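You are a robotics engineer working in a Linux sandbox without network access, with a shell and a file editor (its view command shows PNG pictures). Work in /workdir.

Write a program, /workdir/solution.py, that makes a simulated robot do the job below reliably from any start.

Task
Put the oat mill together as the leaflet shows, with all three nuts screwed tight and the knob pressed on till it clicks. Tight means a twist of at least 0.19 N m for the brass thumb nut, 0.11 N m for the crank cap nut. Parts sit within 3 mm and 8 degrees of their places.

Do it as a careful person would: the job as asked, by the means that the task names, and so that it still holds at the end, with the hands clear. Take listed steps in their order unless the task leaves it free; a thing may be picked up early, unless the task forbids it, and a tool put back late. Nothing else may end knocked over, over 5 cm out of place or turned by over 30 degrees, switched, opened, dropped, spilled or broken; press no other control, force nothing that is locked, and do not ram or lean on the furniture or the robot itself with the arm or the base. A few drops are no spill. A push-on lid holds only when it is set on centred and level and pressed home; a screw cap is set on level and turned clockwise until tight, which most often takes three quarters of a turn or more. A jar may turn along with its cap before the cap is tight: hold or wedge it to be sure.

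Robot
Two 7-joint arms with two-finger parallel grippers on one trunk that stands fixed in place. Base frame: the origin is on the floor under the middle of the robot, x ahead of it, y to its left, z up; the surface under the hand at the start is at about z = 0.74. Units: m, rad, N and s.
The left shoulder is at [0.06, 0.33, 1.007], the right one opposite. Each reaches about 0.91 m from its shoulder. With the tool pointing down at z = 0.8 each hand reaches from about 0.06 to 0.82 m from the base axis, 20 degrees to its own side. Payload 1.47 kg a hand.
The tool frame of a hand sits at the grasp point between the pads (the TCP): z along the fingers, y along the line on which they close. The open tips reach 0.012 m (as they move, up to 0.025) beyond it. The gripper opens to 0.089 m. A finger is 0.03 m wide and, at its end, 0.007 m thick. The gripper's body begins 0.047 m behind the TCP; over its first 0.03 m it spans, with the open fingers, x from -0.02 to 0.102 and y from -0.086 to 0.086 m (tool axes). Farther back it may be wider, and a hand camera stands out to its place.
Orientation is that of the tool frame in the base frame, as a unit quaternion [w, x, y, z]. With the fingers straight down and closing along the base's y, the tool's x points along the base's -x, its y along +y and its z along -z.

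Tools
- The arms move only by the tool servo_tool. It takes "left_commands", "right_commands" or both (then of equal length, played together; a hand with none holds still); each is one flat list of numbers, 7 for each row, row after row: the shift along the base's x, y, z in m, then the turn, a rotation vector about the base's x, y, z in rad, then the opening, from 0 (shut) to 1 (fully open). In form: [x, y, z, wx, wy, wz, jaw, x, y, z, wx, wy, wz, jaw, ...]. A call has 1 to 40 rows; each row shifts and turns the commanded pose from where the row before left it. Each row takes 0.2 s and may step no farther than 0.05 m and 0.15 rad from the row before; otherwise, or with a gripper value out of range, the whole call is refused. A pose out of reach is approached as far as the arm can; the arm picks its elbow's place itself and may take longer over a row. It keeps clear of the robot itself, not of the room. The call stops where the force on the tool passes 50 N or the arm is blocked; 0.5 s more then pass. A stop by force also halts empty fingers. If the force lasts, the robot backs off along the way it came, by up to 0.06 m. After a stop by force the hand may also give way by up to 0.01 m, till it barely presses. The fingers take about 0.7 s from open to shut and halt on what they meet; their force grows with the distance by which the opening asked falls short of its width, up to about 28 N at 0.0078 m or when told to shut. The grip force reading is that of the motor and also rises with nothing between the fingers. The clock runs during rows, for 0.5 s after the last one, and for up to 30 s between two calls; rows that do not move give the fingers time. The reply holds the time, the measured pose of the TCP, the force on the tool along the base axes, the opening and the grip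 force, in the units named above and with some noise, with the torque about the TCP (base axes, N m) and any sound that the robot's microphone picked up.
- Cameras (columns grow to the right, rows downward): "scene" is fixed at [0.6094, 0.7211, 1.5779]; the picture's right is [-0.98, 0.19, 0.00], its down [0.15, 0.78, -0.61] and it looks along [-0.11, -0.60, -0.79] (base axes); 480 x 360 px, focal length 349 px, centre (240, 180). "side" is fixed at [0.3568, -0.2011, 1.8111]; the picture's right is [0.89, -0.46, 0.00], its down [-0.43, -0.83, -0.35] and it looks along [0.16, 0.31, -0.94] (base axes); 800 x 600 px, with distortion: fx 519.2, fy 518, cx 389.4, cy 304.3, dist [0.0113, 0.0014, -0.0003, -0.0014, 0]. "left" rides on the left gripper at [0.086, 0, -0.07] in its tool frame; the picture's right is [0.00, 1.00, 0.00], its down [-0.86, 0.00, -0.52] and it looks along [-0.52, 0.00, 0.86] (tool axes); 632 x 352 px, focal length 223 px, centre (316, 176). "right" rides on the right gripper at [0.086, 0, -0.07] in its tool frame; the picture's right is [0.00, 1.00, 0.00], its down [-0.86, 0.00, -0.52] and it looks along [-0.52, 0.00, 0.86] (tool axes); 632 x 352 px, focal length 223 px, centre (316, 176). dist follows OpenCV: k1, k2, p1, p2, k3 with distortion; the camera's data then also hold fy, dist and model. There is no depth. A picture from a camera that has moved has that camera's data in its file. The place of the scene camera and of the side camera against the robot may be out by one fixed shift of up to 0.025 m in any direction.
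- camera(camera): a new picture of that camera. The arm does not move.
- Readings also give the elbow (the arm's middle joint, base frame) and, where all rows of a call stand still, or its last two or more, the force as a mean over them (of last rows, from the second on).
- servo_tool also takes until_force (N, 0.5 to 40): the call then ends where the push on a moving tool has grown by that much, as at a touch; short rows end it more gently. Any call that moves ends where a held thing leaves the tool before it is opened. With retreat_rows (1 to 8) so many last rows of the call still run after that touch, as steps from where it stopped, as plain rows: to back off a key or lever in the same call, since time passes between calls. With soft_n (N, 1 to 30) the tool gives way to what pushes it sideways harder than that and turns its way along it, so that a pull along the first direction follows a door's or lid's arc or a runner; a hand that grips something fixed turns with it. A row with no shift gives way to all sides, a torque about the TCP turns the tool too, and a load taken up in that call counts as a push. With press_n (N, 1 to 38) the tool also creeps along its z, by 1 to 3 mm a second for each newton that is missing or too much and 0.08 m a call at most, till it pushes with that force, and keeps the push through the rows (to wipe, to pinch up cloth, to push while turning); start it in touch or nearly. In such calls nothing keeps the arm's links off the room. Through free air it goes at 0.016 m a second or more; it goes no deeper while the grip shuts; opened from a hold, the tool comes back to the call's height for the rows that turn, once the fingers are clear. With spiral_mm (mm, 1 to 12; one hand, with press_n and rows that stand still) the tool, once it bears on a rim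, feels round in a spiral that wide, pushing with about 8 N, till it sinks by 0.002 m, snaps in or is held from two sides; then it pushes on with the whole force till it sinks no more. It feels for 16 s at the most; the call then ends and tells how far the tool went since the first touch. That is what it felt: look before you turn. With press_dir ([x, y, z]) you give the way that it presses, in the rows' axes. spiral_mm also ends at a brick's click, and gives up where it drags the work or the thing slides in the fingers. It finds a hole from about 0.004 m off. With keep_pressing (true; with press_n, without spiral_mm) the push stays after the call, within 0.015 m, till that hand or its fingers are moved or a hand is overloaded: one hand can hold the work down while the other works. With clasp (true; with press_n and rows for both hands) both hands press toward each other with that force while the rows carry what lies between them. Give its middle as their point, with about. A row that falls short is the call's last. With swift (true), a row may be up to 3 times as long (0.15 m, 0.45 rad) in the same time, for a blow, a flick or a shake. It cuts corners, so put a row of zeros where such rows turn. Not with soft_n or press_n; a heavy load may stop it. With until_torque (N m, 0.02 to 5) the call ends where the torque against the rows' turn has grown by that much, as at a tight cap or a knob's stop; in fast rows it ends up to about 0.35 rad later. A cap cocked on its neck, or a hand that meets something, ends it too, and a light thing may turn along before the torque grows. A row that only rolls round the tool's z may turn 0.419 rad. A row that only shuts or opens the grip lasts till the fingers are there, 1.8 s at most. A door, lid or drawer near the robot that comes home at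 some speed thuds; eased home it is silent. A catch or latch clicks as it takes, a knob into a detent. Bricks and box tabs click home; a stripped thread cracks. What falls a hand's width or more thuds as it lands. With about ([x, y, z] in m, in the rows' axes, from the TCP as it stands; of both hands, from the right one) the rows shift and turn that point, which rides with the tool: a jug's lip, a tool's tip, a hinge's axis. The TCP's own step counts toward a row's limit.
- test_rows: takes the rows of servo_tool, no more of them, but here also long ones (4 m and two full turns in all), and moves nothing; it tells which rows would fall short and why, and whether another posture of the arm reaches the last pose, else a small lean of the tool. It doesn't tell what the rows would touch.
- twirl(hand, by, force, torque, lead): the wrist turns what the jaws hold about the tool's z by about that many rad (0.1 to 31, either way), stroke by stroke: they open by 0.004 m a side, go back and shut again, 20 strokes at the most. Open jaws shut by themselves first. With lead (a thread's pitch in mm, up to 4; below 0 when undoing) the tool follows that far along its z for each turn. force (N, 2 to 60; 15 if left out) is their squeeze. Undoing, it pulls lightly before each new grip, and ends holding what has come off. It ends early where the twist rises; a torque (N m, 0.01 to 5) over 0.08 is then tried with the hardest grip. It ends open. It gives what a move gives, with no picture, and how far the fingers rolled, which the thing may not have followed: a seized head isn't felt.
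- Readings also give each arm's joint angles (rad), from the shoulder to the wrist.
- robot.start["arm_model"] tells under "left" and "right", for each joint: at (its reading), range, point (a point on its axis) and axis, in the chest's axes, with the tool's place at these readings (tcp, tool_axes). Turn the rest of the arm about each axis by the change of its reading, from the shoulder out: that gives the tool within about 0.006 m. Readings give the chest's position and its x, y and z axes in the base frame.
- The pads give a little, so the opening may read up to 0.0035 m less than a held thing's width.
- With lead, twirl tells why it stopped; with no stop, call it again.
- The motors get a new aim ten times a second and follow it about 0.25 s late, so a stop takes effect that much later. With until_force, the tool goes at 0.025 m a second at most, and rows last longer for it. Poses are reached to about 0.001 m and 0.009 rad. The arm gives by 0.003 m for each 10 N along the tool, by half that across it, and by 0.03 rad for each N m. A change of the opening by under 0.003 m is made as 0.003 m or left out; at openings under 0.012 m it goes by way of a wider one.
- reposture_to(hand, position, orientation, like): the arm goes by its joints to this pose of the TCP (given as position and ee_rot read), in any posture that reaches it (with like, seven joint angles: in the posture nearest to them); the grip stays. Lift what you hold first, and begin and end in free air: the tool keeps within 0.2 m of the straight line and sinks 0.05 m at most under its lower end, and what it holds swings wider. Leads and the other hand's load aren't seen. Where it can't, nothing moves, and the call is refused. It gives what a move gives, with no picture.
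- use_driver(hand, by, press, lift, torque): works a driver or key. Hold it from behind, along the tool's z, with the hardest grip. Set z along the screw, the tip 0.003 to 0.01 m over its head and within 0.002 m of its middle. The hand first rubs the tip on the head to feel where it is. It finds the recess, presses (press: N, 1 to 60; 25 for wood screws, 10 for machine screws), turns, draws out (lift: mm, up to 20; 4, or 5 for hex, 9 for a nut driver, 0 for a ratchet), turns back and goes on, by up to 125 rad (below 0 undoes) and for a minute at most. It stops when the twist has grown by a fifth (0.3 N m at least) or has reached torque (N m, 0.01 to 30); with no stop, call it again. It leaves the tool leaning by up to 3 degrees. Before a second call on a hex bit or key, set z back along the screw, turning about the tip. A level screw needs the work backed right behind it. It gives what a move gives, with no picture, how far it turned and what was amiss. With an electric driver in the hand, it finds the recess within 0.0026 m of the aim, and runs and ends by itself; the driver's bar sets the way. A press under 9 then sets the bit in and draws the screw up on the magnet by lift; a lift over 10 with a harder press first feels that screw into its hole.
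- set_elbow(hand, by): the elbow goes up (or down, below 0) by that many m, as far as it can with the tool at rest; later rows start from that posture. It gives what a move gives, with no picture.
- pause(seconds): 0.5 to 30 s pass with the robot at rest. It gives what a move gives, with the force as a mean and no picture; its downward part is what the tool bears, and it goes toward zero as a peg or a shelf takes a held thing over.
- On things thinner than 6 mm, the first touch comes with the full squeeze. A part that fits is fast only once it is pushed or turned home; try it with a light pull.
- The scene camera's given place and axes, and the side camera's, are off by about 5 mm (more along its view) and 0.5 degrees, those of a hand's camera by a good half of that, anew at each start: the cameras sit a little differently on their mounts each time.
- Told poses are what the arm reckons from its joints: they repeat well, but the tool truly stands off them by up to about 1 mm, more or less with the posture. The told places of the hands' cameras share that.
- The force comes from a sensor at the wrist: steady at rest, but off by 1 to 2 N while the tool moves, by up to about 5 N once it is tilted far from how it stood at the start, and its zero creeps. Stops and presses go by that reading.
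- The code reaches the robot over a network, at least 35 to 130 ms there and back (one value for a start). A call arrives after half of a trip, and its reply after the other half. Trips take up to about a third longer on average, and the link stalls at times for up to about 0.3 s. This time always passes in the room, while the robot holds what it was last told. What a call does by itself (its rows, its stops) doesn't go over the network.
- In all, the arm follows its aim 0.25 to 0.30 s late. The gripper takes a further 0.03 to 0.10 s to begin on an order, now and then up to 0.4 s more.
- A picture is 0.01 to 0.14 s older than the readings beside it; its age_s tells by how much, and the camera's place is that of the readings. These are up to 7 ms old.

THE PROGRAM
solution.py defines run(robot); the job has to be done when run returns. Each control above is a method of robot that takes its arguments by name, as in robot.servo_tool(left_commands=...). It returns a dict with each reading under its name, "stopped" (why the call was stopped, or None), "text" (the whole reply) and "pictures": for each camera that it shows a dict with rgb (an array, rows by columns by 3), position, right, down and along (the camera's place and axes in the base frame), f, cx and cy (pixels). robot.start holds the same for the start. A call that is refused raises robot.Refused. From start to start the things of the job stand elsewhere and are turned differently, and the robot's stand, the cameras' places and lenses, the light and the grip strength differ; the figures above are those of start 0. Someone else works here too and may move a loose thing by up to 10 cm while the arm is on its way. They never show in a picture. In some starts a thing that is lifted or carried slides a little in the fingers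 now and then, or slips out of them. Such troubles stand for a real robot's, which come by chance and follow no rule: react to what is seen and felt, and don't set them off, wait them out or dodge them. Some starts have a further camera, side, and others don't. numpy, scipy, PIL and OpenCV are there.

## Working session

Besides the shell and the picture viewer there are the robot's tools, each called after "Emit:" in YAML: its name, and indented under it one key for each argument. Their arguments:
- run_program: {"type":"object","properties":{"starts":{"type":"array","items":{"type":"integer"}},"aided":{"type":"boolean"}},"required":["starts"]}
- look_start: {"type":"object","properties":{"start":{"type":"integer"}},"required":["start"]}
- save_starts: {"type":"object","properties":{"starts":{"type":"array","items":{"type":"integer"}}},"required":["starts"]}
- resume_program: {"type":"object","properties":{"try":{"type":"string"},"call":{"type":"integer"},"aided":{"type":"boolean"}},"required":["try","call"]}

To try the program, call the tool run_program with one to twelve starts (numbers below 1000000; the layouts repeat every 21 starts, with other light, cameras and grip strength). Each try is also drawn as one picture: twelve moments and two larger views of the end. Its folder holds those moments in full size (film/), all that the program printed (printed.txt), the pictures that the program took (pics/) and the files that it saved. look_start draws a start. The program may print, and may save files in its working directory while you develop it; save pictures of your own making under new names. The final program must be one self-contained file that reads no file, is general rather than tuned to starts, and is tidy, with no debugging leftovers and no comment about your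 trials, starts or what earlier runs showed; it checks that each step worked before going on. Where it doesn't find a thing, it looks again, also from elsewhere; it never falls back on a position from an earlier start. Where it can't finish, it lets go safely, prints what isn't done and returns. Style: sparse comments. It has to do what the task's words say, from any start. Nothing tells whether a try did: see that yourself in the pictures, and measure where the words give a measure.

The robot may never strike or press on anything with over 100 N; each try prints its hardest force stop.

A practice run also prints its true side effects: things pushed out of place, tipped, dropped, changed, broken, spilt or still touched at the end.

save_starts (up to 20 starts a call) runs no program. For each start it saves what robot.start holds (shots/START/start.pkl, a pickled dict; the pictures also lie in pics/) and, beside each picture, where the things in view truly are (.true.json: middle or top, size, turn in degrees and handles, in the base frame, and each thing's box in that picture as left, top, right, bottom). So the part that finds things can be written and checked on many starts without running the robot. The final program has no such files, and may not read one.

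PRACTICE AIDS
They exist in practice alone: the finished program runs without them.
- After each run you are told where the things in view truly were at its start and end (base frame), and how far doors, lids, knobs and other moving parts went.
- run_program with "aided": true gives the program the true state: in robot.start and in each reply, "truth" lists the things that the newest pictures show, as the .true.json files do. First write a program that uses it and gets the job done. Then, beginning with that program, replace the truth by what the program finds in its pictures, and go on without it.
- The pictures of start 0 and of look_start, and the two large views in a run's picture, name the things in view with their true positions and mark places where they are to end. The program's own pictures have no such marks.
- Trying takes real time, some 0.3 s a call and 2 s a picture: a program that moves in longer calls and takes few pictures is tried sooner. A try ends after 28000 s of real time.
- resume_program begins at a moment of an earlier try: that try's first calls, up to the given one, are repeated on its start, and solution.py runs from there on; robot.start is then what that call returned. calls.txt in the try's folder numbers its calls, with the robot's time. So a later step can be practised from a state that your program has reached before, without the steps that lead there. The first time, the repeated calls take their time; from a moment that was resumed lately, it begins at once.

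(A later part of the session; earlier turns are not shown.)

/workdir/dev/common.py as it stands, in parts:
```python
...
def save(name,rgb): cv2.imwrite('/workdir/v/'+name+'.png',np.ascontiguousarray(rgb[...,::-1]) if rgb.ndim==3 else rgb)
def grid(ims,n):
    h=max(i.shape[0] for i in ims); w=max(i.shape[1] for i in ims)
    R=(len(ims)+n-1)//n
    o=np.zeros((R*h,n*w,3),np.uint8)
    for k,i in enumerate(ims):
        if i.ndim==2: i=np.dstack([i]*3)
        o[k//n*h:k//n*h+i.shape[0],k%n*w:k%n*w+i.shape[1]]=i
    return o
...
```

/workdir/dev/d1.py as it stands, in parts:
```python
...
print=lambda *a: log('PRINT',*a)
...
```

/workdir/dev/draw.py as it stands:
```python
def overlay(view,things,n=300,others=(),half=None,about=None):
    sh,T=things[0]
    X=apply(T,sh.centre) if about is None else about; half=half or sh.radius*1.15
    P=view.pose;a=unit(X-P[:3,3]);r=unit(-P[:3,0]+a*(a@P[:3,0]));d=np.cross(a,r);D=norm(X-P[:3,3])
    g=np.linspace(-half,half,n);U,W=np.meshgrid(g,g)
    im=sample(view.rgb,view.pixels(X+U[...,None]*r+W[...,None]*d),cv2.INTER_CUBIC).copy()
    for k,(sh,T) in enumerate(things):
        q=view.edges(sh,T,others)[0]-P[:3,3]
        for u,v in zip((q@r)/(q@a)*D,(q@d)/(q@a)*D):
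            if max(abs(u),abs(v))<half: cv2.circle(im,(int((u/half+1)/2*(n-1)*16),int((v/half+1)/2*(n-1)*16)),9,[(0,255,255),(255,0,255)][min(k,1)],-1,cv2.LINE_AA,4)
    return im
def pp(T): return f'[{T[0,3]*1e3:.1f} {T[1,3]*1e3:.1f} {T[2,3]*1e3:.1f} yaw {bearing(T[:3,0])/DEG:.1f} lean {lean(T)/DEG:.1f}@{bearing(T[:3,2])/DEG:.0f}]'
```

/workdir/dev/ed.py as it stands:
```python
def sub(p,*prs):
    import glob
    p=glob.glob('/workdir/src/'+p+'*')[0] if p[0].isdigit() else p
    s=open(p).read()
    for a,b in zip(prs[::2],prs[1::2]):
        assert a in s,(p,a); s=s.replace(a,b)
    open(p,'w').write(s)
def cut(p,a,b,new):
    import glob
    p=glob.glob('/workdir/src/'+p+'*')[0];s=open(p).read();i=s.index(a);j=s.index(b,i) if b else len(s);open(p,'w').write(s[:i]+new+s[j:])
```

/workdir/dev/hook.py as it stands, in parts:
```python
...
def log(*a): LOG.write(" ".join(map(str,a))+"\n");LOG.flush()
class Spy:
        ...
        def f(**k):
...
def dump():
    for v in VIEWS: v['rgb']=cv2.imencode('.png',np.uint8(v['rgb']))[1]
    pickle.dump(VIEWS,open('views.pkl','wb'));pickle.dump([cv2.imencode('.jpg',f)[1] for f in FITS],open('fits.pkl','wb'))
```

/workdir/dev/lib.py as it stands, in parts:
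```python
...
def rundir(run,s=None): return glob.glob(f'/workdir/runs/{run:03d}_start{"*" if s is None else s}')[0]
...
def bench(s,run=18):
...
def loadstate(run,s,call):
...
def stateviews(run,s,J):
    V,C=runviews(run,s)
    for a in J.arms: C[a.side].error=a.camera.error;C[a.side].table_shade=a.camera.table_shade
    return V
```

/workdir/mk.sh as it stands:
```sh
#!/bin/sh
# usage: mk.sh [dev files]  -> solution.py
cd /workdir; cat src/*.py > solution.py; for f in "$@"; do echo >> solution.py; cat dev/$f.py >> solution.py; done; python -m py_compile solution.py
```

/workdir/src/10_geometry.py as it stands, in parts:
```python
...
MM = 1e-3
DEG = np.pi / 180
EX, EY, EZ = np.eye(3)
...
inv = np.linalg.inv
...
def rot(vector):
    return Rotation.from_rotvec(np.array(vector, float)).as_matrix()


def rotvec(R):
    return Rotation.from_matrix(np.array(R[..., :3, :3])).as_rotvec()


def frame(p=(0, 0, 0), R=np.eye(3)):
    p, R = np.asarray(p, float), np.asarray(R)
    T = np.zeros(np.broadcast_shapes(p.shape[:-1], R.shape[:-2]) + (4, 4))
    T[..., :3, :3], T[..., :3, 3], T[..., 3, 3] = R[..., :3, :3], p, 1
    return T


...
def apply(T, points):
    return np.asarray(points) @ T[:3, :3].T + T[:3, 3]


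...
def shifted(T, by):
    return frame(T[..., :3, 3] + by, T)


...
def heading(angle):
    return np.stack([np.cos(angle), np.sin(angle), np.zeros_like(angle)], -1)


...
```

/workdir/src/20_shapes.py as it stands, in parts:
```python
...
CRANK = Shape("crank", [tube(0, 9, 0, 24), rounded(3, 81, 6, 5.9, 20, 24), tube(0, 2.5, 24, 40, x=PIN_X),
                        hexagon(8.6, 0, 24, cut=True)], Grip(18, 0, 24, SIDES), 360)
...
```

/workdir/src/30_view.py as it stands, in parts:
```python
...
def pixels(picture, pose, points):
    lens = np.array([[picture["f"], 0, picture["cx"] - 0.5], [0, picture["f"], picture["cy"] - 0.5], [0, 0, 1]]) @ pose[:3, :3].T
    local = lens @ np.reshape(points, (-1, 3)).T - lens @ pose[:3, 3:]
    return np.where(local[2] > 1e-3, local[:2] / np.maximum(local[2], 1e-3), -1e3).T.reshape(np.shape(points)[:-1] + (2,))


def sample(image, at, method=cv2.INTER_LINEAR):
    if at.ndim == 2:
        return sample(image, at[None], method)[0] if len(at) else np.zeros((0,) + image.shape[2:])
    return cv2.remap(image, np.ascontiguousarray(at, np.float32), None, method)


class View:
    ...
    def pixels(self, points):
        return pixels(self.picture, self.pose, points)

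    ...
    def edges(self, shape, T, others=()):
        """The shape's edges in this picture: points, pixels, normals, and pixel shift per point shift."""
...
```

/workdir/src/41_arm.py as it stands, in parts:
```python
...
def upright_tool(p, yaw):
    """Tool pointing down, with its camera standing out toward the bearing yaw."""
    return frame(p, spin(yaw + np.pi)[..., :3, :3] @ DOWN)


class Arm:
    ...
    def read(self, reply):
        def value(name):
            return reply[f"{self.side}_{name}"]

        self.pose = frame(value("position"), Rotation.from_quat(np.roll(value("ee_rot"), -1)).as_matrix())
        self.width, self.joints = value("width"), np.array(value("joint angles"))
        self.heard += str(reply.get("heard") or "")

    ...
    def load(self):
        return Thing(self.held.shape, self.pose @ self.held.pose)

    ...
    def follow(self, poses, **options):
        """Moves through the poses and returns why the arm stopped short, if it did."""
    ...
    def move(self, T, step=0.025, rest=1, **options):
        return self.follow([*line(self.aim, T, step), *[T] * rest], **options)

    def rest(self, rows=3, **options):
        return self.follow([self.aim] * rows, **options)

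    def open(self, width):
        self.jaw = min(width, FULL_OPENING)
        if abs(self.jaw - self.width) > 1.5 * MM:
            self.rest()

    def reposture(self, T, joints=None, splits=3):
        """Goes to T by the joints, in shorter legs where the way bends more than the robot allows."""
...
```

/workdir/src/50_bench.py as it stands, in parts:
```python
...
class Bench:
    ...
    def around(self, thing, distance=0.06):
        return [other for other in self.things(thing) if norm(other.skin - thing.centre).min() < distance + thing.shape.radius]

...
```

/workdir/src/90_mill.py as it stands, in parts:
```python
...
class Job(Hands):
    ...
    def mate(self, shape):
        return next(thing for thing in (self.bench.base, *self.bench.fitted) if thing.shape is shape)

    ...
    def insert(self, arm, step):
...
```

```bash
cd /workdir; grep -E "^  #(346|350|353|356|368|372) " runs/024_start30/log.txt; sed -n '345,350p' runs/024_start30/calls.txt | cut -c1-300; cat runs/024_start*/log.txt | grep -o "'stopped': .*" | sed -E 's/row [0-9]+/row N/; s/(left|right) hand//; s/[0-9.]+ /N /g' | sort | uniq -c | sort -rn | cut -c1-330 | head; grep -n spiral dev/explib.py dev/t*.py | cut -c1-250; grep -h -i "spiral" runs/01[0-7]*/log.txt runs/01[0-7]*/printed.txt 2>/dev/null | head -5 | cut -c1-400
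```

```text
  #346 550s r servo 15 [  0.    0.  -18.4] {'until_force': 4} -> [581.3   0.7 965.2] F [-0.2  0.3 -0.9] w15.7 {'stopped': "stopped in row 7 (right hand): touch; the commanded pose now lies on the row's line, as far along as the tool got"} 
  #350 554s r servo 6 [ 0.   0.  -4.7] {'until_force': 4} -> [582.1   1.2 965.4] F [-0.4  0.2  2.4] w15.7 {'stopped': "stopped in row 6 (right hand): touch; the commanded pose now lies on the row's line, as far along as the tool got"} 
  #353 557s r servo 6 [ 0.   0.  -4.6] {'until_force': 4} -> [581.8   2.2 965.3] F [-0.3  0.  -0.5] w15.7 {'stopped': "stopped in row 5 (right hand): touch; the commanded pose now lies on the row's line, as far along as the tool got"} 
  #356 560s r servo 6 [ 0.   0.  -4.5] {'until_force': 4} -> [581.9   2.4 965.4] F [-0.1 -0.1 -0.5] w15.7 {'stopped': "stopped in row 5 (right hand): touch; the commanded pose now lies on the row's line, as far along as the tool got"} 
  #368 573s r servo 6 [ 0.   0.  -4.6] {'until_force': 4} -> [585.3   3.  965.7] F [-0.2 -0.   2.8] w15.7 {'stopped': "stopped in row 6 (right hand): touch; the commanded pose now lies on the row's line, as far along as the tool got"} 
  #372 581s r servo 10 [  0.    0.  -11.3] {'until_force': 4} -> [580.3   2.5 952.4] F [-0.9  0.   1.5] w15.7  
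345 548.1 s servo_tool
346 550.1 s servo_tool
347 550.2 s camera
348 551.0 s servo_tool
349 551.8 s servo_tool
350 553.5 s servo_tool
    371 'stopped': "stopped in row N (): touch; the commanded pose now lies on the row's line, as far along as the tool got"} 
      1 'stopped': 'the twist at the wrist rose to the torque asked for', 'fingers rolled': 3.595, 'strokes': 4} 
      1 'stopped': 'the twist at the wrist rose to the torque asked for', 'fingers rolled': 3.351, 'strokes': 4} 
      1 'stopped': 'stopped in row N (): the held thing left the tool'} 
      1 'stopped': "stopped in row N (): touch; the commanded pose now lies on the row's line, as far along as the tool got", 'right hand out of reach, approached as far as the arm can': 'row N (row 2: the arm is stretched; short by N m and N rad)'} 
      1 'stopped': "stopped in row N (): touch; the commanded pose now lies on the row's line, as far along as the tool got", 'right hand out of reach, approached as far as the arm can': 'row N (row 16: the arm is stretched; short by N m and N rad)'} 
  #26 56s l servo 10 [0. 0. 0.] {'press_n': 6, 'spiral_mm': 3, 'press_dir': [0, 0, -1]} -> [633.8  90.9 808.7] F [-0.6 -0.4  5. ] w54.1 {"left joints allow a turn about the tool's z of": [1.745, -5.236], 'the left tool went since the first touch': [0.0007, 0.0015, 0.0], 'stops so far': '3, the hardest at 50 N'} 
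  #101 154s r servo 10 [0. 0. 0.] {'press_n': 6, 'spiral_mm': 3, 'press_dir': [0, 0, -1]} -> [618.8 155.8 893. ] F [0.5 0.2 0.4] w17.7 {'the right tool went since the first touch': [-0.0002, -0.0001, -0.0687]} 
```

```bash
cd /workdir/dev; grep -h "pick cone\|check_load cone" ../runs/024_start22/log.txt | head -4; grep -h "pick cone\|check_load cone" ../runs/024_start31/log.txt | head -4; grep -h "STEP 6" ../runs/02[0-4]_start*/log.txt /dev/null -H | head -20
cat > c1.py <<'E'
from lib import *
import re
ims=[]
for s in (22,30,31):
    L=open(rundir(24,s)+'/log.txt').read()
    call=int(re.search(r'STEP 6 cone burr call (\d+)',L)[1])
    J=loadstate(24,s,call);V=stateviews(24,s,J)
    m=re.search(r'pick cone burr v\[(\d+), (\d+)\] \[(\S+) (\S+) (\S+) yaw (\S+)',L)
    a,b=int(m[1]),int(m[2]);p=np.array([float(m[i]) for i in (3,4,5)])*MM
    for v,T in ((V[a],frame(p)),(V[b],frame(p)),(V[b+1],V[b+1].load[0].pose),(V[b+3],V[b+3].load[0].pose),(V[b+5],V[b+5].load[0].pose)):
        g=np.linspace(-16,16,300)*MM;U,W=np.meshgrid(g,-g)
        ims.append(sample(v.rgb,v.pixels(apply(T,np.dstack([U,W,0*U+.028]))),cv2.INTER_CUBIC))
save('a',grid(ims,5))
E
python c1.py
```

```text
  fit46 pick cone burr v[80] [723.4 -76.0 749.5 yaw -134.9 lean 0.0@174] moved [ 0.8 -0.1  0. ] [-0. -0. -0.] ag 0.47
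  fit47 pick cone burr v[80, 81] [723.6 -76.3 749.5 yaw -135.6 lean 0.0@163] moved [ 0.2 -0.2  0. ] [-0.  -0.  -0.8] ag 0.42
  fit48 check_load cone burr v[82] [-6.9 -0.1 38.6 yaw -126.4 lean 155.2@-0] moved [-0.1 -0.1 -0. ] [-0.1 -0.   0.1] ag 0.37
  fit49 check_load cone burr v[84] [-6.9 -0.0 38.6 yaw -126.1 lean 155.2@-0] moved [0.  0.1 0. ] [-0.1 -0.   0.2] ag 0.37
  fit44 pick cone burr v[76] [529.4 -349.7 749.7 yaw -128.8 lean 0.0@-98] moved [-0.4 -1.   0. ] [ 0.  -0.  -0.1] ag 0.49
  fit45 pick cone burr v[76, 77] [529.6 -349.5 749.6 yaw -130.3 lean 0.0@-50] moved [ 0.2  0.3 -0. ] [ 0.   0.  -1.5] ag 0.39
  fit46 check_load cone burr v[78] [-7.4 -0.1 40.9 yaw -167.5 lean 155.1@-0] moved [ 0.  -0.1 -0. ] [-0. -0.  0.] ag 0.24
  fit47 check_load cone burr v[80] [-7.3 -0.2 41.0 yaw -167.6 lean 155.1@-0] moved [ 0.1 -0.2  0. ] [ 0.  0. -0.] ag 0.25
../runs/021_start23/log.txt:STEP 6 cone burr call 267
../runs/021_start23/log.txt:STEP 6 cone burr call 298
../runs/024_start22/log.txt:STEP 6 cone burr call 377
../runs/024_start22/log.txt:STEP 6 cone burr call 681
../runs/024_start30/log.txt:STEP 6 cone burr call 321
../runs/024_start31/log.txt:STEP 6 cone burr call 272
../runs/024_start31/log.txt:STEP 6 cone burr call 713
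../runs/024_start31/log.txt:STEP 6 cone burr call 834
../runs/024_start31/log.txt:STEP 6 cone burr call 872
../runs/024_start31/log.txt:STEP 6 cone burr call 910
../runs/024_start31/log.txt:STEP 6 cone burr call 948
```

View /workdir/v/a.png

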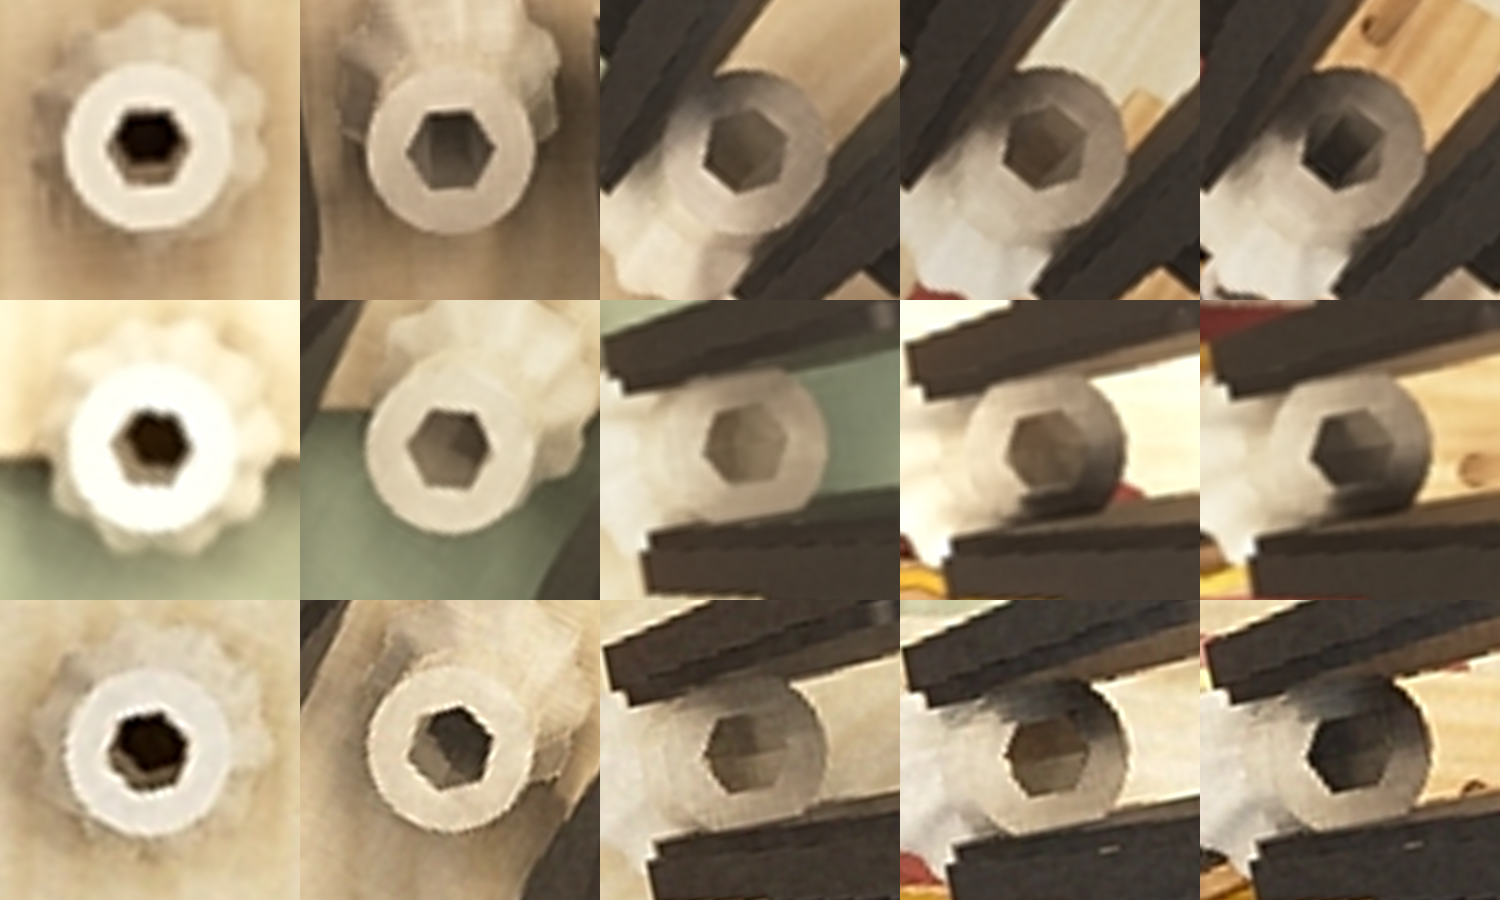

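```bash
cd /workdir; cat > dev/x1.py <<'E'
def run(robot):
    LOG=open('log.txt','w')
    def log(*a): LOG.write(" ".join(map(str,a))+"\n");LOG.flush()
    np.set_printoptions(suppress=True,precision=1,linewidth=170)
    arms=[Arm(robot,s) for s in('left','right')]
    rng=np.random.default_rng(0)
    for a in arms: a.reposture(a.parking)
    def err(a,T): return (apply(a.pose,.04*EZ)-apply(T,.04*EZ))*1e3
    for a in arms:
        for yaw,pitch in((-90,30),(180,25)):
            T=upright_tool([.58,0,1.0],yaw*DEG)@frame(R=rot(pitch*DEG*EY))
            a.reposture(shifted(T,.025*EZ))
            for k in range(3):
                a.move(shifted(T,.025*EZ+.04*heading(rng.uniform(0,7))));a.move(shifted(T,.025*EZ));a.move(T)
                o=[err(a,T)];G=T
                for dz,c in((5,0),(3,1),(2,1),(2,0),(10,0),(60,0)):
                    e=err(a,G)*MM*[1,1,0];G=shifted(G,-dz*MM*EZ)
                    a.move(shifted(a.aim,-dz*MM*EZ-c*e),step=(1.5 if dz<20 else 5)*MM,rest=0,until_force=4);o.append(err(a,G))
                log('A',a.side,yaw,*o)
            a.move(T)
            for k in range(2):
                a.move(shifted(T,.04*heading(rng.uniform(0,7))));a.move(T);e=err(a,T)
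                r=np.linspace(2,0,12);a.follow(shifted(T,r[:,None]*MM*heading(np.arange(12)*1.57)));e2=err(a,T);a.rest(10)
                log('B',e,e2,err(a,T))
        for opt in({},{'until_force':4}):
            for d in(EX,EY):
                o=[]
                for s in[1]*4+[-1]*8+[1]*4:
                    a.move(shifted(a.aim,s*.35*MM*d),rest=0,**opt);o.append(err(a,T)@d)
                log('D',opt,np.array(o),err(a,T))
        a.open(0)
        T=upright_tool([.36,.2*a.sign,.79],0);a.reposture(shifted(T,.15*EZ));a.move(T)
        a.move(shifted(T,-.04*EZ),step=2*MM,until_force=4);o=[err(a,T)]
        for k in range(8):
            a.move(shifted(a.aim,1.5*MM*EZ),rest=0);a.move(shifted(a.aim,-5*MM*EZ),step=1.2*MM,rest=2,until_force=4);o.append(err(a,T)[:2])
        a.move(T);log('C',*o,err(a,T))
        a.move(shifted(T,.15*EZ));a.reposture(a.parking)
E
./mk.sh x1
```

```text
(no output)
```

Emit:
run_program:
  starts: [21]

```text
start 21: the program crashed; ended at 72 s after 46 calls; force stops 0; side effects: none; picture: runs/025_start21/film.png
truly, at the start (base frame, m): flour cup middle [0.434, 0.244, 0.767], turned 93.0 degrees; flour sieve middle [0.481, 0.445, 0.758], turned 94.0 degrees; spacer post middle [0.393, 0.132, 0.768], turned 20.0 degrees; spacer post middle [0.723, 0.483, 0.768], turned 167.0 degrees; spacer post middle [0.682, 0.35, 0.777], turned -90.0 degrees; spacer post middle [0.729, 0.1, 0.777], turned 131.0 degrees; burr deck middle [0.477, 0.034, 0.759], turned -149.0 degrees; mill axle middle [0.682, -0.075, 0.806], turned -90.0 degrees; cone burr middle [0.723, -0.264, 0.763], turned -174.0 degrees; ring burr middle [0.512, 0.24, 0.76], turned 28.0 degrees; mill hopper middle [0.556, 0.467, 0.767], turned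 -4.0 degrees; mill bridge middle [0.414, -0.131, 0.752], turned 98.0 degrees; mill crank middle [0.484, -0.219, 0.761], turned -90.0 degrees; brass thumb nut middle [0.482, 0.177, 0.757], turned 74.0 degrees; brass thumb nut middle [0.733, -0.145, 0.757], turned -73.0 degrees; crank cap nut middle [0.592, -0.215, 0.758], turned -90.0 degrees
truly, at the end (base frame, m): flour cup middle [0.434, 0.244, 0.767], turned 93.0 degrees; flour sieve middle [0.481, 0.445, 0.758], turned 94.0 degrees; spacer post middle [0.393, 0.132, 0.768], turned 20.0 degrees; spacer post middle [0.723, 0.483, 0.768], turned 167.0 degrees; spacer post middle [0.682, 0.35, 0.777], turned -90.0 degrees; spacer post middle [0.729, 0.1, 0.777], turned 131.0 degrees; burr deck middle [0.477, 0.034, 0.759], turned -149.0 degrees; mill axle middle [0.682, -0.075, 0.806], turned -90.0 degrees; cone burr middle [0.723, -0.264, 0.763], turned -174.0 degrees; ring burr middle [0.512, 0.24, 0.76], turned 28.0 degrees; mill hopper middle [0.556, 0.467, 0.767], turned -4.0 degrees; mill bridge middle [0.414, -0.131, 0.752], turned 98.0 degrees; mill crank middle [0.484, -0.219, 0.761], turned -90.0 degrees; brass thumb nut middle [0.482, 0.177, 0.757], turned 74.0 degrees; brass thumb nut middle [0.733, -0.145, 0.757], turned -73.0 degrees; crank cap nut middle [0.592, -0.215, 0.758], turned -90.0 degrees
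Traceback (most recent call last):
  File "solution.py", line 1953, in run
    a.reposture(shifted(T,.025*EZ))
    ~~~~~~~~~~~^^^^^^^^^^^^^^^^^^^^
  File "solution.py", line 825, in reposture
    return self.reposture(way[4], (self.joints + joints) / 2, splits - 1) or self.reposture(T, joints, splits - 1)
                                                                             ~~~~~~~~~~~~~~^^^^^^^^^^^^^^^^^^^^^^^
  File "solution.py", line 825, in reposture
    return self.reposture(way[4], (self.joints + joints) / 2, splits - 1) or self.reposture(T, joints, splits - 1)
                                                                             ~~~~~~~~~~~~~~^^^^^^^^^^^^^^^^^^^^^^^
  File "solution.py", line 825, in reposture
    return self.reposture(way[4], (self.joints + joints) / 2, splits - 1) or self.reposture(T, joints, splits - 1)
                                                                             ~~~~~~~~~~~~~~^^^^^^^^^^^^^^^^^^^^^^^
  File "solution.py", line 824, in reposture
    raise Refusal("the arm finds no way")
<run_path>.Refusal: the arm finds no way
```

```bash
cd /workdir; cat runs/025_start21/log.txt
```

```text
A left -90 [ 0.1  0.1 -0.1] [0.1 0.3 0.2] [-0.4 -0.1 -0.1] [-0.2 -0.   0. ] [ 0.  -0.1  0.2] [ 0.  -0.3  0. ] [ 0.7 -0.2  0.5]
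A left -90 [ 0.2 -0.4  0.7] [ 0.  -0.5  0.9] [0.8 0.6 0.6] [-0.9  0.1  0.7] [-0.8  0.3  0.9] [-0.5  0.4  0.4] [-0.1 -0.2  0.7]
A left -90 [ 0.5 -0.   0.9] [0.9 0.1 1.3] [-0.5  0.1  0.5] [-0.2 -0.3  0.8] [-0.2 -0.   1. ] [-0.5 -0.2  0.7] [0.  0.1 1.2]
B [-0.1  0.3  1.6] [-0.4  0.3  1.4] [-0.3  0.3  1.4]
B [0.5 0.3 0.9] [0.4 0.2 1.6] [0.4 0.2 1.6]
```

```bash
cd /workdir; python - <<'E'
import sys;sys.path.insert(0,'dev')
from ed import sub
sub('dev/x1.py','((-90,30),(180,25))','((-60*a.sign,25),)',"    rng=","""    import pickle;REC=[];f=Arm.follow
    def g(a,poses,**o):
        r=f(a,poses,**o);REC.append((a.side,a.aim,a.pose,a.joints,o,r));pickle.dump(REC,open('rec.pkl','wb'));return r
    Arm.follow=g
    rng=""")
E
./mk.sh x1
```

```text
(no output)
```

Emit:
run_program:
  starts: [21]

```text
start 21: the program ran to its end; ended at 309 s after 250 calls; force stops 0; side effects: none; picture: runs/026_start21/film.png
truly, at the start (base frame, m): flour cup middle [0.434, 0.244, 0.767], turned 93.0 degrees; flour sieve middle [0.481, 0.445, 0.758], turned 94.0 degrees; spacer post middle [0.393, 0.132, 0.768], turned 20.0 degrees; spacer post middle [0.723, 0.483, 0.768], turned 167.0 degrees; spacer post middle [0.682, 0.35, 0.777], turned -90.0 degrees; spacer post middle [0.729, 0.1, 0.777], turned 131.0 degrees; burr deck middle [0.477, 0.034, 0.759], turned -149.0 degrees; mill axle middle [0.682, -0.075, 0.806], turned -90.0 degrees; cone burr middle [0.723, -0.264, 0.763], turned -174.0 degrees; ring burr middle [0.512, 0.24, 0.76], turned 28.0 degrees; mill hopper middle [0.556, 0.467, 0.767], turned -4.0 degrees; mill bridge middle [0.414, -0.131, 0.752], turned 98.0 degrees; mill crank middle [0.484, -0.219, 0.761], turned -90.0 degrees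; brass thumb nut middle [0.482, 0.177, 0.757], turned 74.0 degrees; brass thumb nut middle [0.733, -0.145, 0.757], turned -73.0 degrees; crank cap nut middle [0.592, -0.215, 0.758], turned -90.0 degrees
truly, at the end (base frame, m): flour cup middle [0.434, 0.244, 0.767], turned 93.0 degrees; flour sieve middle [0.481, 0.445, 0.758], turned 94.0 degrees; spacer post middle [0.393, 0.132, 0.768], turned 20.0 degrees; spacer post middle [0.723, 0.483, 0.768], turned 167.0 degrees; spacer post middle [0.682, 0.35, 0.777], turned -90.0 degrees; spacer post middle [0.729, 0.1, 0.777], turned 131.0 degrees; burr deck middle [0.477, 0.034, 0.759], turned -149.0 degrees; mill axle middle [0.682, -0.075, 0.806], turned -90.0 degrees; cone burr middle [0.723, -0.264, 0.763], turned -174.0 degrees; ring burr middle [0.512, 0.24, 0.76], turned 28.0 degrees; mill hopper middle [0.556, 0.467, 0.767], turned -4.0 degrees; mill bridge middle [0.414, -0.131, 0.752], turned 98.0 degrees; mill crank middle [0.484, -0.219, 0.761], turned -90.0 degrees; brass thumb nut middle [0.482, 0.177, 0.757], turned 74.0 degrees; brass thumb nut middle [0.733, -0.145, 0.757], turned -73.0 degrees; crank cap nut middle [0.592, -0.215, 0.758], turned -90.0 degrees
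```

```bash
cd /workdir; cat runs/026_start21/log.txt
```

```text
A left -60 [ 0.3 -0.3  0.3] [ 0.  -0.3  0.2] [ 0.1  0.  -0.3] [0.  0.3 0.3] [ 0.   0.2 -0.2] [-0.1 -0.1  0. ] [0.4 0.6 2.3]
A left -60 [-0.6 -0.1  0.2] [-0.6 -0.5  0.8] [0.1 0.4 0.4] [0.1 0.4 0.4] [0.3 0.2 0.5] [0.4 0.3 1.1] [-0.2  0.2  2.5]
A left -60 [-0.3 -0.7  0.3] [-0.1 -0.3 -0.1] [-0.3 -0.5 -0.3] [0.2 0.2 0.8] [0.6 0.2 0.5] [0.2 0.7 0.4] [1.  0.8 2.5]
B [-0.2 -0.4  1.2] [-0.4 -0.1  0.9] [-0.3 -0.1  0.8]
B [ 0.2 -0.4  0.1] [-0.7 -0.4  0.9] [-0.6 -0.3  0.9]
D {} [-0.6  0.8  0.8  0.8  0.8  0.8  0.8 -0.6 -0.6 -0.6 -0.6 -0.6 -0.6 -0.6 -0.6 -0.6] [-0.6 -0.2  0.9]
D {} [-0.2  0.5  0.4  0.4  0.4  0.4  0.3 -0.7 -0.5 -1.1 -1.1 -1.9 -1.8 -0.9 -1.  -0.2] [-0.3 -0.2  1.1]
D {'until_force': 4} [-0.4  0.3  0.9  0.8  0.8  0.8  0.3 -0.4 -0.5 -0.5 -0.5 -1.3 -1.3 -0.3 -0.5 -0.5] [-0.5 -0.6  0.9]
D {'until_force': 4} [ 0.2 -0.1 -0.1  1.4 -0.  -0.  -0.  -0.  -0.  -1.4 -1.4 -1.4 -1.4 -1.4 -1.4 -0.2] [-0.3 -0.2  1. ]
C [  0.    0.4 -39.4] [0.1 0.1] [-0.3  0.2] [ 0.  -0.4] [-0.1 -0.8] [-0.4 -0.5] [ 0.1 -0.4] [ 0.3 -0.3] [0.7 0.2] [0.  0.1 0. ]
A right 60 [-0.2 -0.8 -0.1] [ 0.1 -0.3  0.2] [-0.7  0.3  0.2] [ 0.4 -0.5 -0.1] [ 0.8 -0.3 -0.2] [ 0.5 -0.   0.4] [0.4 0.2 0.3]
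A right 60 [0.3 0.2 0.6] [0.1 0.1 0.7] [-0.1 -0.2  0.1] [-0.3 -0.   0.9] [ 0.1 -0.2  0.6] [0.1 0.2 0.4] [0.2 0.1 1. ]
A right 60 [-0.1 -0.2  0.7] [ 0.  -0.2  1. ] [ 0.2 -0.2  0.9] [-0.8  0.9  1. ] [-0.6  0.6  1. ] [-0.6  1.   1.4] [0.  0.9 1.1]
B [ 1.1 -0.1  1.7] [0.8 0.7 1.7] [0.8 0.7 1.7]
B [0.  0.2 0.8] [0.  0.2 1.6] [0.  0.2 1.6]
D {} [ 0.   0.   1.4  1.4  1.4  1.4  0.2  0.1  0.1  0.1  0.1 -1.1 -1.2  0.1  0.2  0.1] [0.1 0.2 1.8]
D {} [ 0.2  0.2  0.8  1.7  1.6  0.2  0.2  0.2  0.2  0.2 -1.4 -1.3 -1.3 -1.3  0.3  0.2] [0.2 0.2 1.8]
D {'until_force': 4} [ 0.2  0.2  1.6  1.6  1.6  1.6  0.2  0.1  0.1  0.1  0.1 -1.1 -1.2  0.2  0.1  0.1] [0.1 0.5 1.8]
D {'until_force': 4} [ 0.5  0.5  1.7  1.7  1.7  0.1  0.2  0.2  0.3  0.2 -1.4 -1.2 -1.2 -1.2  0.3  0.2] [0.2 0.2 1.8]
C [  0.1   0.2 -39.5] [0.1 0.4] [-0.2  0.2] [-0.   0.1] [-0.   0.2] [-0.   0.1] [-0.   0.3] [0.3 0.4] [-0.3  0.1] [ 0.4 -0.1  0.9]
```

```bash
cd /workdir/dev; cat > c2.py <<'E'
from lib import *
R=pickle.load(open(rundir(26)+'/rec.pkl','rb'))
np.set_printoptions(precision=1)
R=[r for r in R if r[0]=='right']
for i in [*range(1,19),*range(38,52)]:
    s,A,P,q,o,st=R[i]
    print(i,'cmd',(A-R[i-1][1])[:3,3]*1e3,'err',(P-A)[:3,3]*1e3,'rot',rotvec(P@inv(A))*1e3,'dq',np.int32(np.round((q-R[i-1][3])*1e3)))
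E
python c2.py
```

```text
1 cmd [-39.8  -4.2   0. ] err [-0.2  0.1 -0.5] rot [ 2.9  2.9 -1.7] dq [ 119 -151  -26  187 -102  -93   59]
2 cmd [  0.   0. -25.] err [-0.1 -0.9 -0.1] rot [ 2.9  2.9 -1.7] dq [-14  17  23  45  34 -54 -36]
3 cmd [ 0.  0. -5.] err [ 0.2 -0.4  0.2] rot [ 2.9  2.9 -1.7] dq [-6  5  5  5  9 -8 -9]
4 cmd [-0.1  0.3 -3. ] err [-0.5 -0.1  0.2] rot [ 2.9  2.9 -1.7] dq [ 2  2  3  7  2 -9 -2]
5 cmd [ 0.7 -0.3 -2. ] err [-0.1 -0.6 -0.1] rot [ 2.9  2.9 -1.7] dq [-5  3  2  2  7 -4 -7]
6 cmd [ 0.  0. -2.] err [ 0.3 -0.4 -0.2] rot [ 2.9  2.9 -1.7] dq [-2  4  3  2  3 -3 -3]
7 cmd [  0.   0. -10.] err [ 0.  -0.1  0.4] rot [ 2.9  2.9 -1.7] dq [ 30  21 -33  12  39 -11 -28]
8 cmd [  0.   0. -60.] err [-0.1  0.1  0.3] rot [ 2.9  2.9 -1.7] dq [ -61   75   86   64  122 -113 -110]
9 cmd [-18.5 -35.8 107. ] err [ 0.4 -0.6  0.7] rot [ 2.2  0.3 -2.3] dq [  70 -271 -100    2 -318  157  204]
10 cmd [18.  35.7  0. ] err [ 0.  -0.3  0.2] rot [ 3.9  1.2 -1.9] dq [  10  151  -21 -143  114   54  -16]
11 cmd [  0.   0. -25.] err [0.3 0.1 0.6] rot [ 3.9  1.2 -1.9] dq [-16  19  27  44  36 -56 -38]
12 cmd [ 0.  0. -5.] err [0.2 0.  0.7] rot [ 2.9  2.9 -1.7] dq [ -1   3   3   8   7 -10  -7]
13 cmd [-0.1 -0.1 -3. ] err [ 0.1 -0.2  0.1] rot [ 2.9  2.9 -1.7] dq [-4  4  5  7  6 -7 -5]
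14 cmd [ 0.1  0.2 -2. ] err [-0.2 -0.2  0.9] rot [ 2.9  2.9 -1.7] dq [ 0  0  0  2  1 -4 -2]
15 cmd [ 0.  0. -2.] err [ 0.1 -0.4  0.6] rot [ 3.9  1.2 -1.9] dq [-2  3  4  4  4 -3 -4]
16 cmd [  0.   0. -10.] err [ 0.2 -0.   0.4] rot [2.5 2.7 0. ] dq [ -8  11  12  14  19 -21 -17]
17 cmd [  0.   0. -60.] err [ 0.2 -0.1  1. ] rot [ 3.9  1.2 -1.9] dq [ -62   75   84   64  122 -114 -110]
18 cmd [ 15.4 -37.1 107. ] err [-0.4 -0.2  1.3] rot [2.5 2.7 0. ] dq [   9 -133 -117 -136 -192  238  112]
38 cmd [0.3 0.  0. ] err [0.5 0.2 1.6] rot [2.5 2.7 0. ] dq [-5  5  1 -5  3  3 -3]
39 cmd [0.3 0.  0. ] err [0.1 0.1 1.8] rot [2.5 2.7 0. ] dq [ 2  0 -1  0  0  0  0]
40 cmd [-0.3  0.   0. ] err [0.5 0.1 1.7] rot [2.5 2.7 0. ] dq [0 0 0 0 0 0 0]
41 cmd [-0.3  0.   0. ] err [0.8 0.1 1.7] rot [2.5 2.7 0. ] dq [0 0 0 0 0 0 0]
42 cmd [-0.3  0.   0. ] err [-0.1 -0.1  2. ] rot [ 2.2  0.3 -2.3] dq [ 3 -5  0  5 -5 -3  3]
43 cmd [-0.3  0.   0. ] err [0.2 0.  1.8] rot [2.5 2.7 0. ] dq [0 0 0 0 0 0 0]
44 cmd [-0.3  0.   0. ] err [0.6 0.  1.8] rot [2.5 2.7 0. ] dq [0 0 0 0 0 0 0]
45 cmd [-0.3  0.   0. ] err [0.9 0.  1.8] rot [2.5 2.7 0. ] dq [0 0 0 0 0 0 0]
46 cmd [-0.3  0.   0. ] err [1.2 0.  1.8] rot [2.5 2.7 0. ] dq [0 0 0 0 0 0 0]
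47 cmd [-0.3  0.   0. ] err [ 0.3 -0.1  1.9] rot [ 2.2  0.3 -2.3] dq [ 4 -5  0  7 -4 -3  4]
48 cmd [0.3 0.  0. ] err [-0.1  0.   2. ] rot [2.5 2.7 0. ] dq [ 0  0  0 -2  0  1  0]
49 cmd [0.3 0.  0. ] err [0.9 0.2 1.7] rot [2.5 2.7 0. ] dq [-5  5  1 -5  4  2 -4]
50 cmd [0.3 0.  0. ] err [0.7 0.1 1.8] rot [2.5 2.7 0. ] dq [0 0 0 0 0 0 0]
51 cmd [0.3 0.  0. ] err [0.2 0.1 1.8] rot [2.5 2.7 0. ] dq [0 0 0 0 0 0 0]
```

```bash
cd /workdir; dev/lg 24 30 689 716 150
```

```text
 #690 1162s r servo 3 [0. 0. 0.] -> [ 360. -289.9 1087.2] F [ 0. 0.2 -0.6] w42.4
 #691 1164s l servo 3 [ 0. 0. 25.] -> [581.7 55.2 982. ] F [ 0.5 0.5 -0.7] w39.7
 #692 1166s l repos -> [ 359.2 370.3 1087.3] F [ 0.2 0.3 -0.5] w39.7
 #693 1167s r repos -> [ 350.2 -216.4 827.2] F [ 0. -0.5 -0.7] w42.4
 fit118 pick thumb nut v[160] [349.9 -216.8 739.9 yaw -180.0 lean 0.0@-113] moved [-0.1 0.1 -0. ] [ 0. -0. 0.] ag 0.71
 #695 1168s r servo 1 [ -0.1 0.1 -20. ] -> [ 350.2 -216.2 807.7] F [ 0.5 0.2 -1.1] w42.4
 #696 1171s r servo 12 [ 0. 0. -40.] uf6} -> [ 349.8 -216.4 767.8] F [ 0.2 0. -1.1] w42.4
 fit119 pick thumb nut v[160, 161] [349.8 -216.7 739.8 yaw -180.0 lean 0.0@-162] moved [-0.1 0.1 -0. ] [ 0. -0. -0.] ag 0.65
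 #698 1173s r servo 3 [0. 0. 0.] -> [ 349.8 -216.5 767.8] F [ 0. 0.2 -1. ] w25.3
 #699 1176s r servo 7 [ 0. 0. 30.] -> [ 350.1 -216.5 796.9] F [ 0.1 0.2 -1.5] w25.3
 fit120 check_load thumb nut v[162] [-0.2 -0.1 27.9 yaw 170.1 lean 180.0@179] moved [-0.2 -0.1 -0. ] [ 0. 0. -0.] ag 0.58
 #701 1177s r servo 4 [ 0. 0. 50.] -> [ 349.7 -216.7 847.6] F [ 0. 0.3 -1.7] w25.3
 #702 1180s r repos -> [533.8 -73.5 965.1] F [ 0. 0. -1.4] w25.3
 #704 1182s r servo 5 [99.7 -8.4 0. ] -> [633.4 -81.3 964.6] F [ 0.3 0.1 -1.3] w25.3
 fit121 check_load thumb nut v[164] [-0.5 -0.0 27.9 yaw 170.1 lean 179.9@179] moved [-0.3 0.1 -0. ] [ 0. 0. -0.] ag 0.54
 fit122 locate base v[163, 164] [583.0 -9.3 748.8 yaw -90.1 lean 0.0@127] moved [-0.2 2. -0. ] [ 0. 0. -0.2] ag 0.49
 #706 1183s r servo 4 [-50.4 6.5 -8. ] -> [582.7 -74.8 956.2] F [ 0.2 0.2 -1.3] w25.3
 sunk thumb nut 179.5 for 180
 fit123 check_load thumb nut v[165] [-0.6 0.1 27.9 yaw 170.1 lean 179.9@178] moved [-0.1 0.1 0. ] [ 0. 0. -0.] ag 0.49
 fit124 locate base v[163, 164, 165] [583.0 -8.9 748.8 yaw -90.1 lean 0.0@127] moved [ 0. 0.4 -0. ] [ 0. 0. -0.] ag 0.48
 #708 1184s r servo 1 [-0.1 0.5 -0.5] -> [582.6 -74.8 956.3] F [ 0.3 0.4 -1.2] w25.3
 #709 1187s r servo 12 [ 0. 0. -14.2] uf4} -> [582.9 -74.8 944.3] F [-0.6 -0.8 2.2] w25.3 row 12 (right hand): touch"}
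 fit125 check_load thumb nut v[166] [-0.5 0.1 28.0 yaw 170.1 lean 179.9@179] moved [0. 0. 0.1] [ 0. 0. -0.] ag 0.47
 PROBING
 #711 1188s r servo 1 [0. 0. 1.5] -> [582.9 -74.6 946.1] F [ 0.1 0.3 -1.3] w25.3
 #712 1189s r servo 1 [ 0.8 -0.6 0. ] uf4} -> [584.5 -75.4 945.9] F [ 0.4 0.4 -1.3] w25.3
 #713 1190s r servo 7 [ 0. 0. -5.1] uf4} -> [584.3 -75.5 944.5] F [-0.4 0.1 -1.3] w25.3 row 5 (right hand): touch"}
 #714 1191s r servo 1 [0. 0. 1.3] -> [584. -75.4 946.2] F [ 0. 0.3 -1.3] w25.3
 #715 1192s r servo 1 [-0.4 0.6 0. ] uf4} -> [583.8 -74.5 946.2] F [-0.1 0.3 -1.3] w25.3
 #716 1193s r servo 7 [ 0. 0. -5.4] uf4} -> [583.7 -74.7 944.7] F [-0.2 -0.1 -1.3] w25.3 row 4 (right hand): touch"}
```

```bash
cd /workdir; dev/lg 24 30 955 981 150
```

```text
 #955 1654s r repos -> [548.1 26.3 985.9] F [ 0. 0.7 -1.1] w24.0
 #957 1655s r servo 5 [ 70.7 -70.7 -0. ] -> [618.4 -45. 986.6] F [ 0.2 0.5 -1.1] w24.0
 fit148 check_load cap nut v[192] [-0.2 0.0 28.5 yaw 130.1 lean 179.9@-180] moved [-0. -0. -0.] [ 0. -0. 0.] ag 0.61
 fit149 locate crank v[191, 192] [582.7 -10.4 904.8 yaw -89.4 lean 1.1@-84] moved [ 0.3 -1. -0.7] [1.1 0.1 0.7] ag 0.32
 #959 1657s r servo 3 [-35.4 34.1 -8. ] -> [583.1 -10.9 978.5] F [ 0.4 0.8 -1. ] w24.0
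 sunk cap nut 201.2 for 201
 fit150 check_load cap nut v[193] [-0.1 0.1 28.5 yaw 130.1 lean 179.9@-180] moved [0. 0.1 0. ] [-0. 0. -0.] ag 0.56
 fit151 locate crank v[191, 192, 193] [582.8 -10.3 904.7 yaw -89.6 lean 1.7@-83] moved [-0. -0.1 -0.5] [ 0.6 0.1 -0.2] ag 0.29
 #961 1658s r servo 1 [ 0. -0.2 0.2] -> [583.3 -11. 978.3] F [ 0.3 0.7 -1.1] w24.0
 #962 1660s r servo 10 [ 0. 0. -11.6] uf4} -> [583.7 -11. 967.5] F [ 0.1 0.6 -1. ] w24.0
 sunk cap nut 190.2 for 189.4
 sunk cap nut 190.2 for 194.4
 #963 1662s r servo 11 [ 0. 0. -9.8] uf4} -> [583.1 -10.5 963.6] F [ 0. 0.8 -0.6] w24.0 row 7 (right hand): touch"}
 sunk cap nut 186.3 for 180.4
 #964 1664s r servo 3 [0. 0. 0.] -> [583.1 -10.6 963.6] F [ 0.2 0.6 -0.8] w33.3
 #965 1665s r servo 5 [ 0. 0. 30.] -> [583.1 -10.6 993.8] F [ 0.3 0.7 -0.9] w33.3
 #967 1673s r servo 3 [0. 0. 0.] -> [583.1 -10.6 993.7] F [ 0.2 0.7 -0.9] w21.1
 #968 1674s r servo 4 [ 0. 0. 56.5] -> [ 582.9 -10.7 1050.3] F [ 0.2 0.7 -1.1] w21.1
 #969 1676s r repos -> [ 542.7 -55.3 1003.3] F [ 0.4 0.5 -1.2] w21.1
 #970 1678s r repos -> [ 583.7 -132.4 1050. ] F [ 0.5 0.9 -1.8] w21.1
 #971 1680s r servo 6 [ 0. 0. -100.] -> [ 583.9 -132.3 950. ] F [ 0.5 0.8 -1.5] w21.1
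 fit152 locate crank v[195] [583.9 -9.4 904.7 yaw -91.4 lean 1.5@-91] moved [-0. 1. 0.1] [-0.2 -0.2 -1.7] ag 0.26
 #973 1682s r servo 9 [-2. 30.7 -4.1] uf5} -> [ 581.7 -101.7 945.9] F [ 0.4 0.5 -1.5] w21.1
 #974 1684s r servo 3 [0. 0. 0.] -> [ 581.6 -101.6 945.9] F [ 0.4 0.7 -1.6] w0.0
PRINT Trying again: the fingers missed the crank's pin.
STEP 15 cap nut call 974
 #975 1685s r servo 3 [0. 0. 0.] -> [ 581.6 -101.5 945.9] F [ 0.4 0.7 -1.6] w20.0
 #976 1687s r servo 5 [ -0.7 -29.7 4.4] -> [ 580.4 -131.4 950.5] F [ 0.4 1. -1.4] w20.0
 #977 1694s r repos -> [ 589.5 -130.5 951.1] F [ 0.4 0.7 -1.4] w20.0
 fit153 locate crank v[196] [583.4 -9.4 904.7 yaw -88.8 lean 1.5@-84] moved [1.2 0.1 0. ] [-0. 0.1 2.6] ag 0.26
 #979 1696s r servo 9 [-0.7 29.6 -4.4] uf5} -> [ 588.2 -100.8 946.1] F [ 0.5 0.5 -1.5] w20.0
 #980 1698s r servo 3 [0. 0. 0.] -> [ 588.2 -100.9 946.1] F [ 0.5 0.5 -1.5] w0.0
PRINT Trying again: the fingers missed the crank's pin.
STEP 15 cap nut call 980
 #981 1699s r servo 3 [0. 0. 0.] -> [ 588.2 -100.9 946.2] F [ 0.5 0.5 -1.5] w20.0
```

```bash
cd /workdir/dev; grep -n " r servo" ../runs/017_start21/log.txt | cut -c1-150 | head -20; cat > c3.py <<'E'
from lib import *
J=loadstate(24,30,974);V=stateviews(24,30,J);c=J.mate(CRANK)
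J2=loadstate(24,30,819);b=J2.bench.base
ims=[V[195].rgb,V[196].rgb,V[165].rgb,V[164].rgb]
for v,t,im in zip((V[195],V[196],V[165],V[164]),(c,c,b,b),ims):
    for x,y in v.edges(t.shape,t.pose,J2.bench.around(t) if t is b else ())[1][::2]: im[int(y+.5),int(x+.5)]=(0,255,255)
save('a',grid(ims,2))
E
python c3.py
```

```text
5:  #2 1034s r servo 3 [0. 0. 0.]  -> [ 359.9 -290.4 1086.7] F [-0.  -0.3 -0.5] w40.5  
9:  #6 1040s r servo 1 [  0.1   3.9 -24.6]  -> [ 592.5 -218.9  811.8] F [ 0.1 -0.4 -0.4] w40.5  
10:  #7 1042s r servo 10 [  0.    6.1 -34.5] {'until_force': 6} -> [ 592.2 -212.6  777.4] F [ 0.2 -0.4 -0.3] w40.5  
12:  #9 1044s r servo 3 [0. 0. 0.]  -> [ 592.4 -212.5  777.6] F [ 0.3 -0.5 -0.3] w23.9  
13:  #10 1046s r servo 7 [ 0.  0. 30.]  -> [ 591.9 -212.2  808. ] F [ 0.3 -0.7 -0.6] w23.9  
15:  #12 1049s r servo 10 [ -0.3   0.3 200.5]  -> [ 592.1 -213.  1008.9] F [ 0.4 -0.7 -0.4] w23.9  
17:  #14 1052s r servo 3 [  0.    0.  -29.4]  -> [584.6 105.6 978.2] F [ 0.3 -0.6 -0.6] w23.9  
18:  #16 1053s r servo 2 [ 0.2  0.  24.6]  -> [ 584.7  105.3 1003.6] F [ 0.2 -0.6 -0.6] w23.9  
20:  #18 1055s r servo 3 [  8.3   5.5 -24.6]  -> [655.8  64.  978.7] F [ 0.4 -0.5 -0.5] w23.9  
21:  #20 1056s r servo 3 [-8.6 -5.1 25. ]  -> [ 647.9   59.  1003.4] F [ 0.6 -0.6 -0.7] w23.9  
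23:  #22 1059s r servo 3 [  0.   0. -25.]  -> [632.7  92.7 978.5] F [ 0.4 -0.6 -0.5] w23.9  
26:  #24 1060s r servo 1 [-0.2 -0.2 -0.1]  -> [632.8  92.7 978.5] F [ 0.3 -0.5 -0.5] w23.9  
27:  #25 1061s r servo 4 [ 0.   0.  -7.9] {'until_force': 4} -> [633.   92.4 970.8] F [ 0.3 -0.5 -0.5] w23.9  
28:  #26 1064s r servo 16 [  0.    0.  -13.2] {'until_force': 4} -> [632.5  92.5 964. ] F [ 0.4 -0.6 -0.1] w23.9 {'stopped': "stopped in row 13 (right
30:  #28 1066s r servo 3 [0. 0. 0.]  -> [632.5  92.5 964. ] F [ 0.2 -0.6 -0.4] w33.1  
31:  #29 1067s r servo 5 [ 0.  0. 30.]  -> [632.4  92.4 993.2] F [ 0.4 -0.3 -0.4] w33.1  
34:  #31 1073s r servo 3 [0. 0. 0.]  -> [632.4  92.5 993.3] F [ 0.4 -0.4 -0.5] w20.0  
35:  #32 1074s r servo 4 [-16.3 -12.   53.5]  -> [ 615.7   80.6 1048. ] F [ 0.4 -0.6 -0.3] w20.0  
37:  #34 1078s r servo 6 [   0.    0. -100.]  -> [649.6 -33.4 947.6] F [-0.9 -2.2 -0.7] w20.0  
38:  #35 1081s r servo 9 [-10.3  28.2   0. ] {'until_force': 5} -> [639.1  -5.4 947.9] F [-1.2 -2.3 -0.5] w20.0  
```

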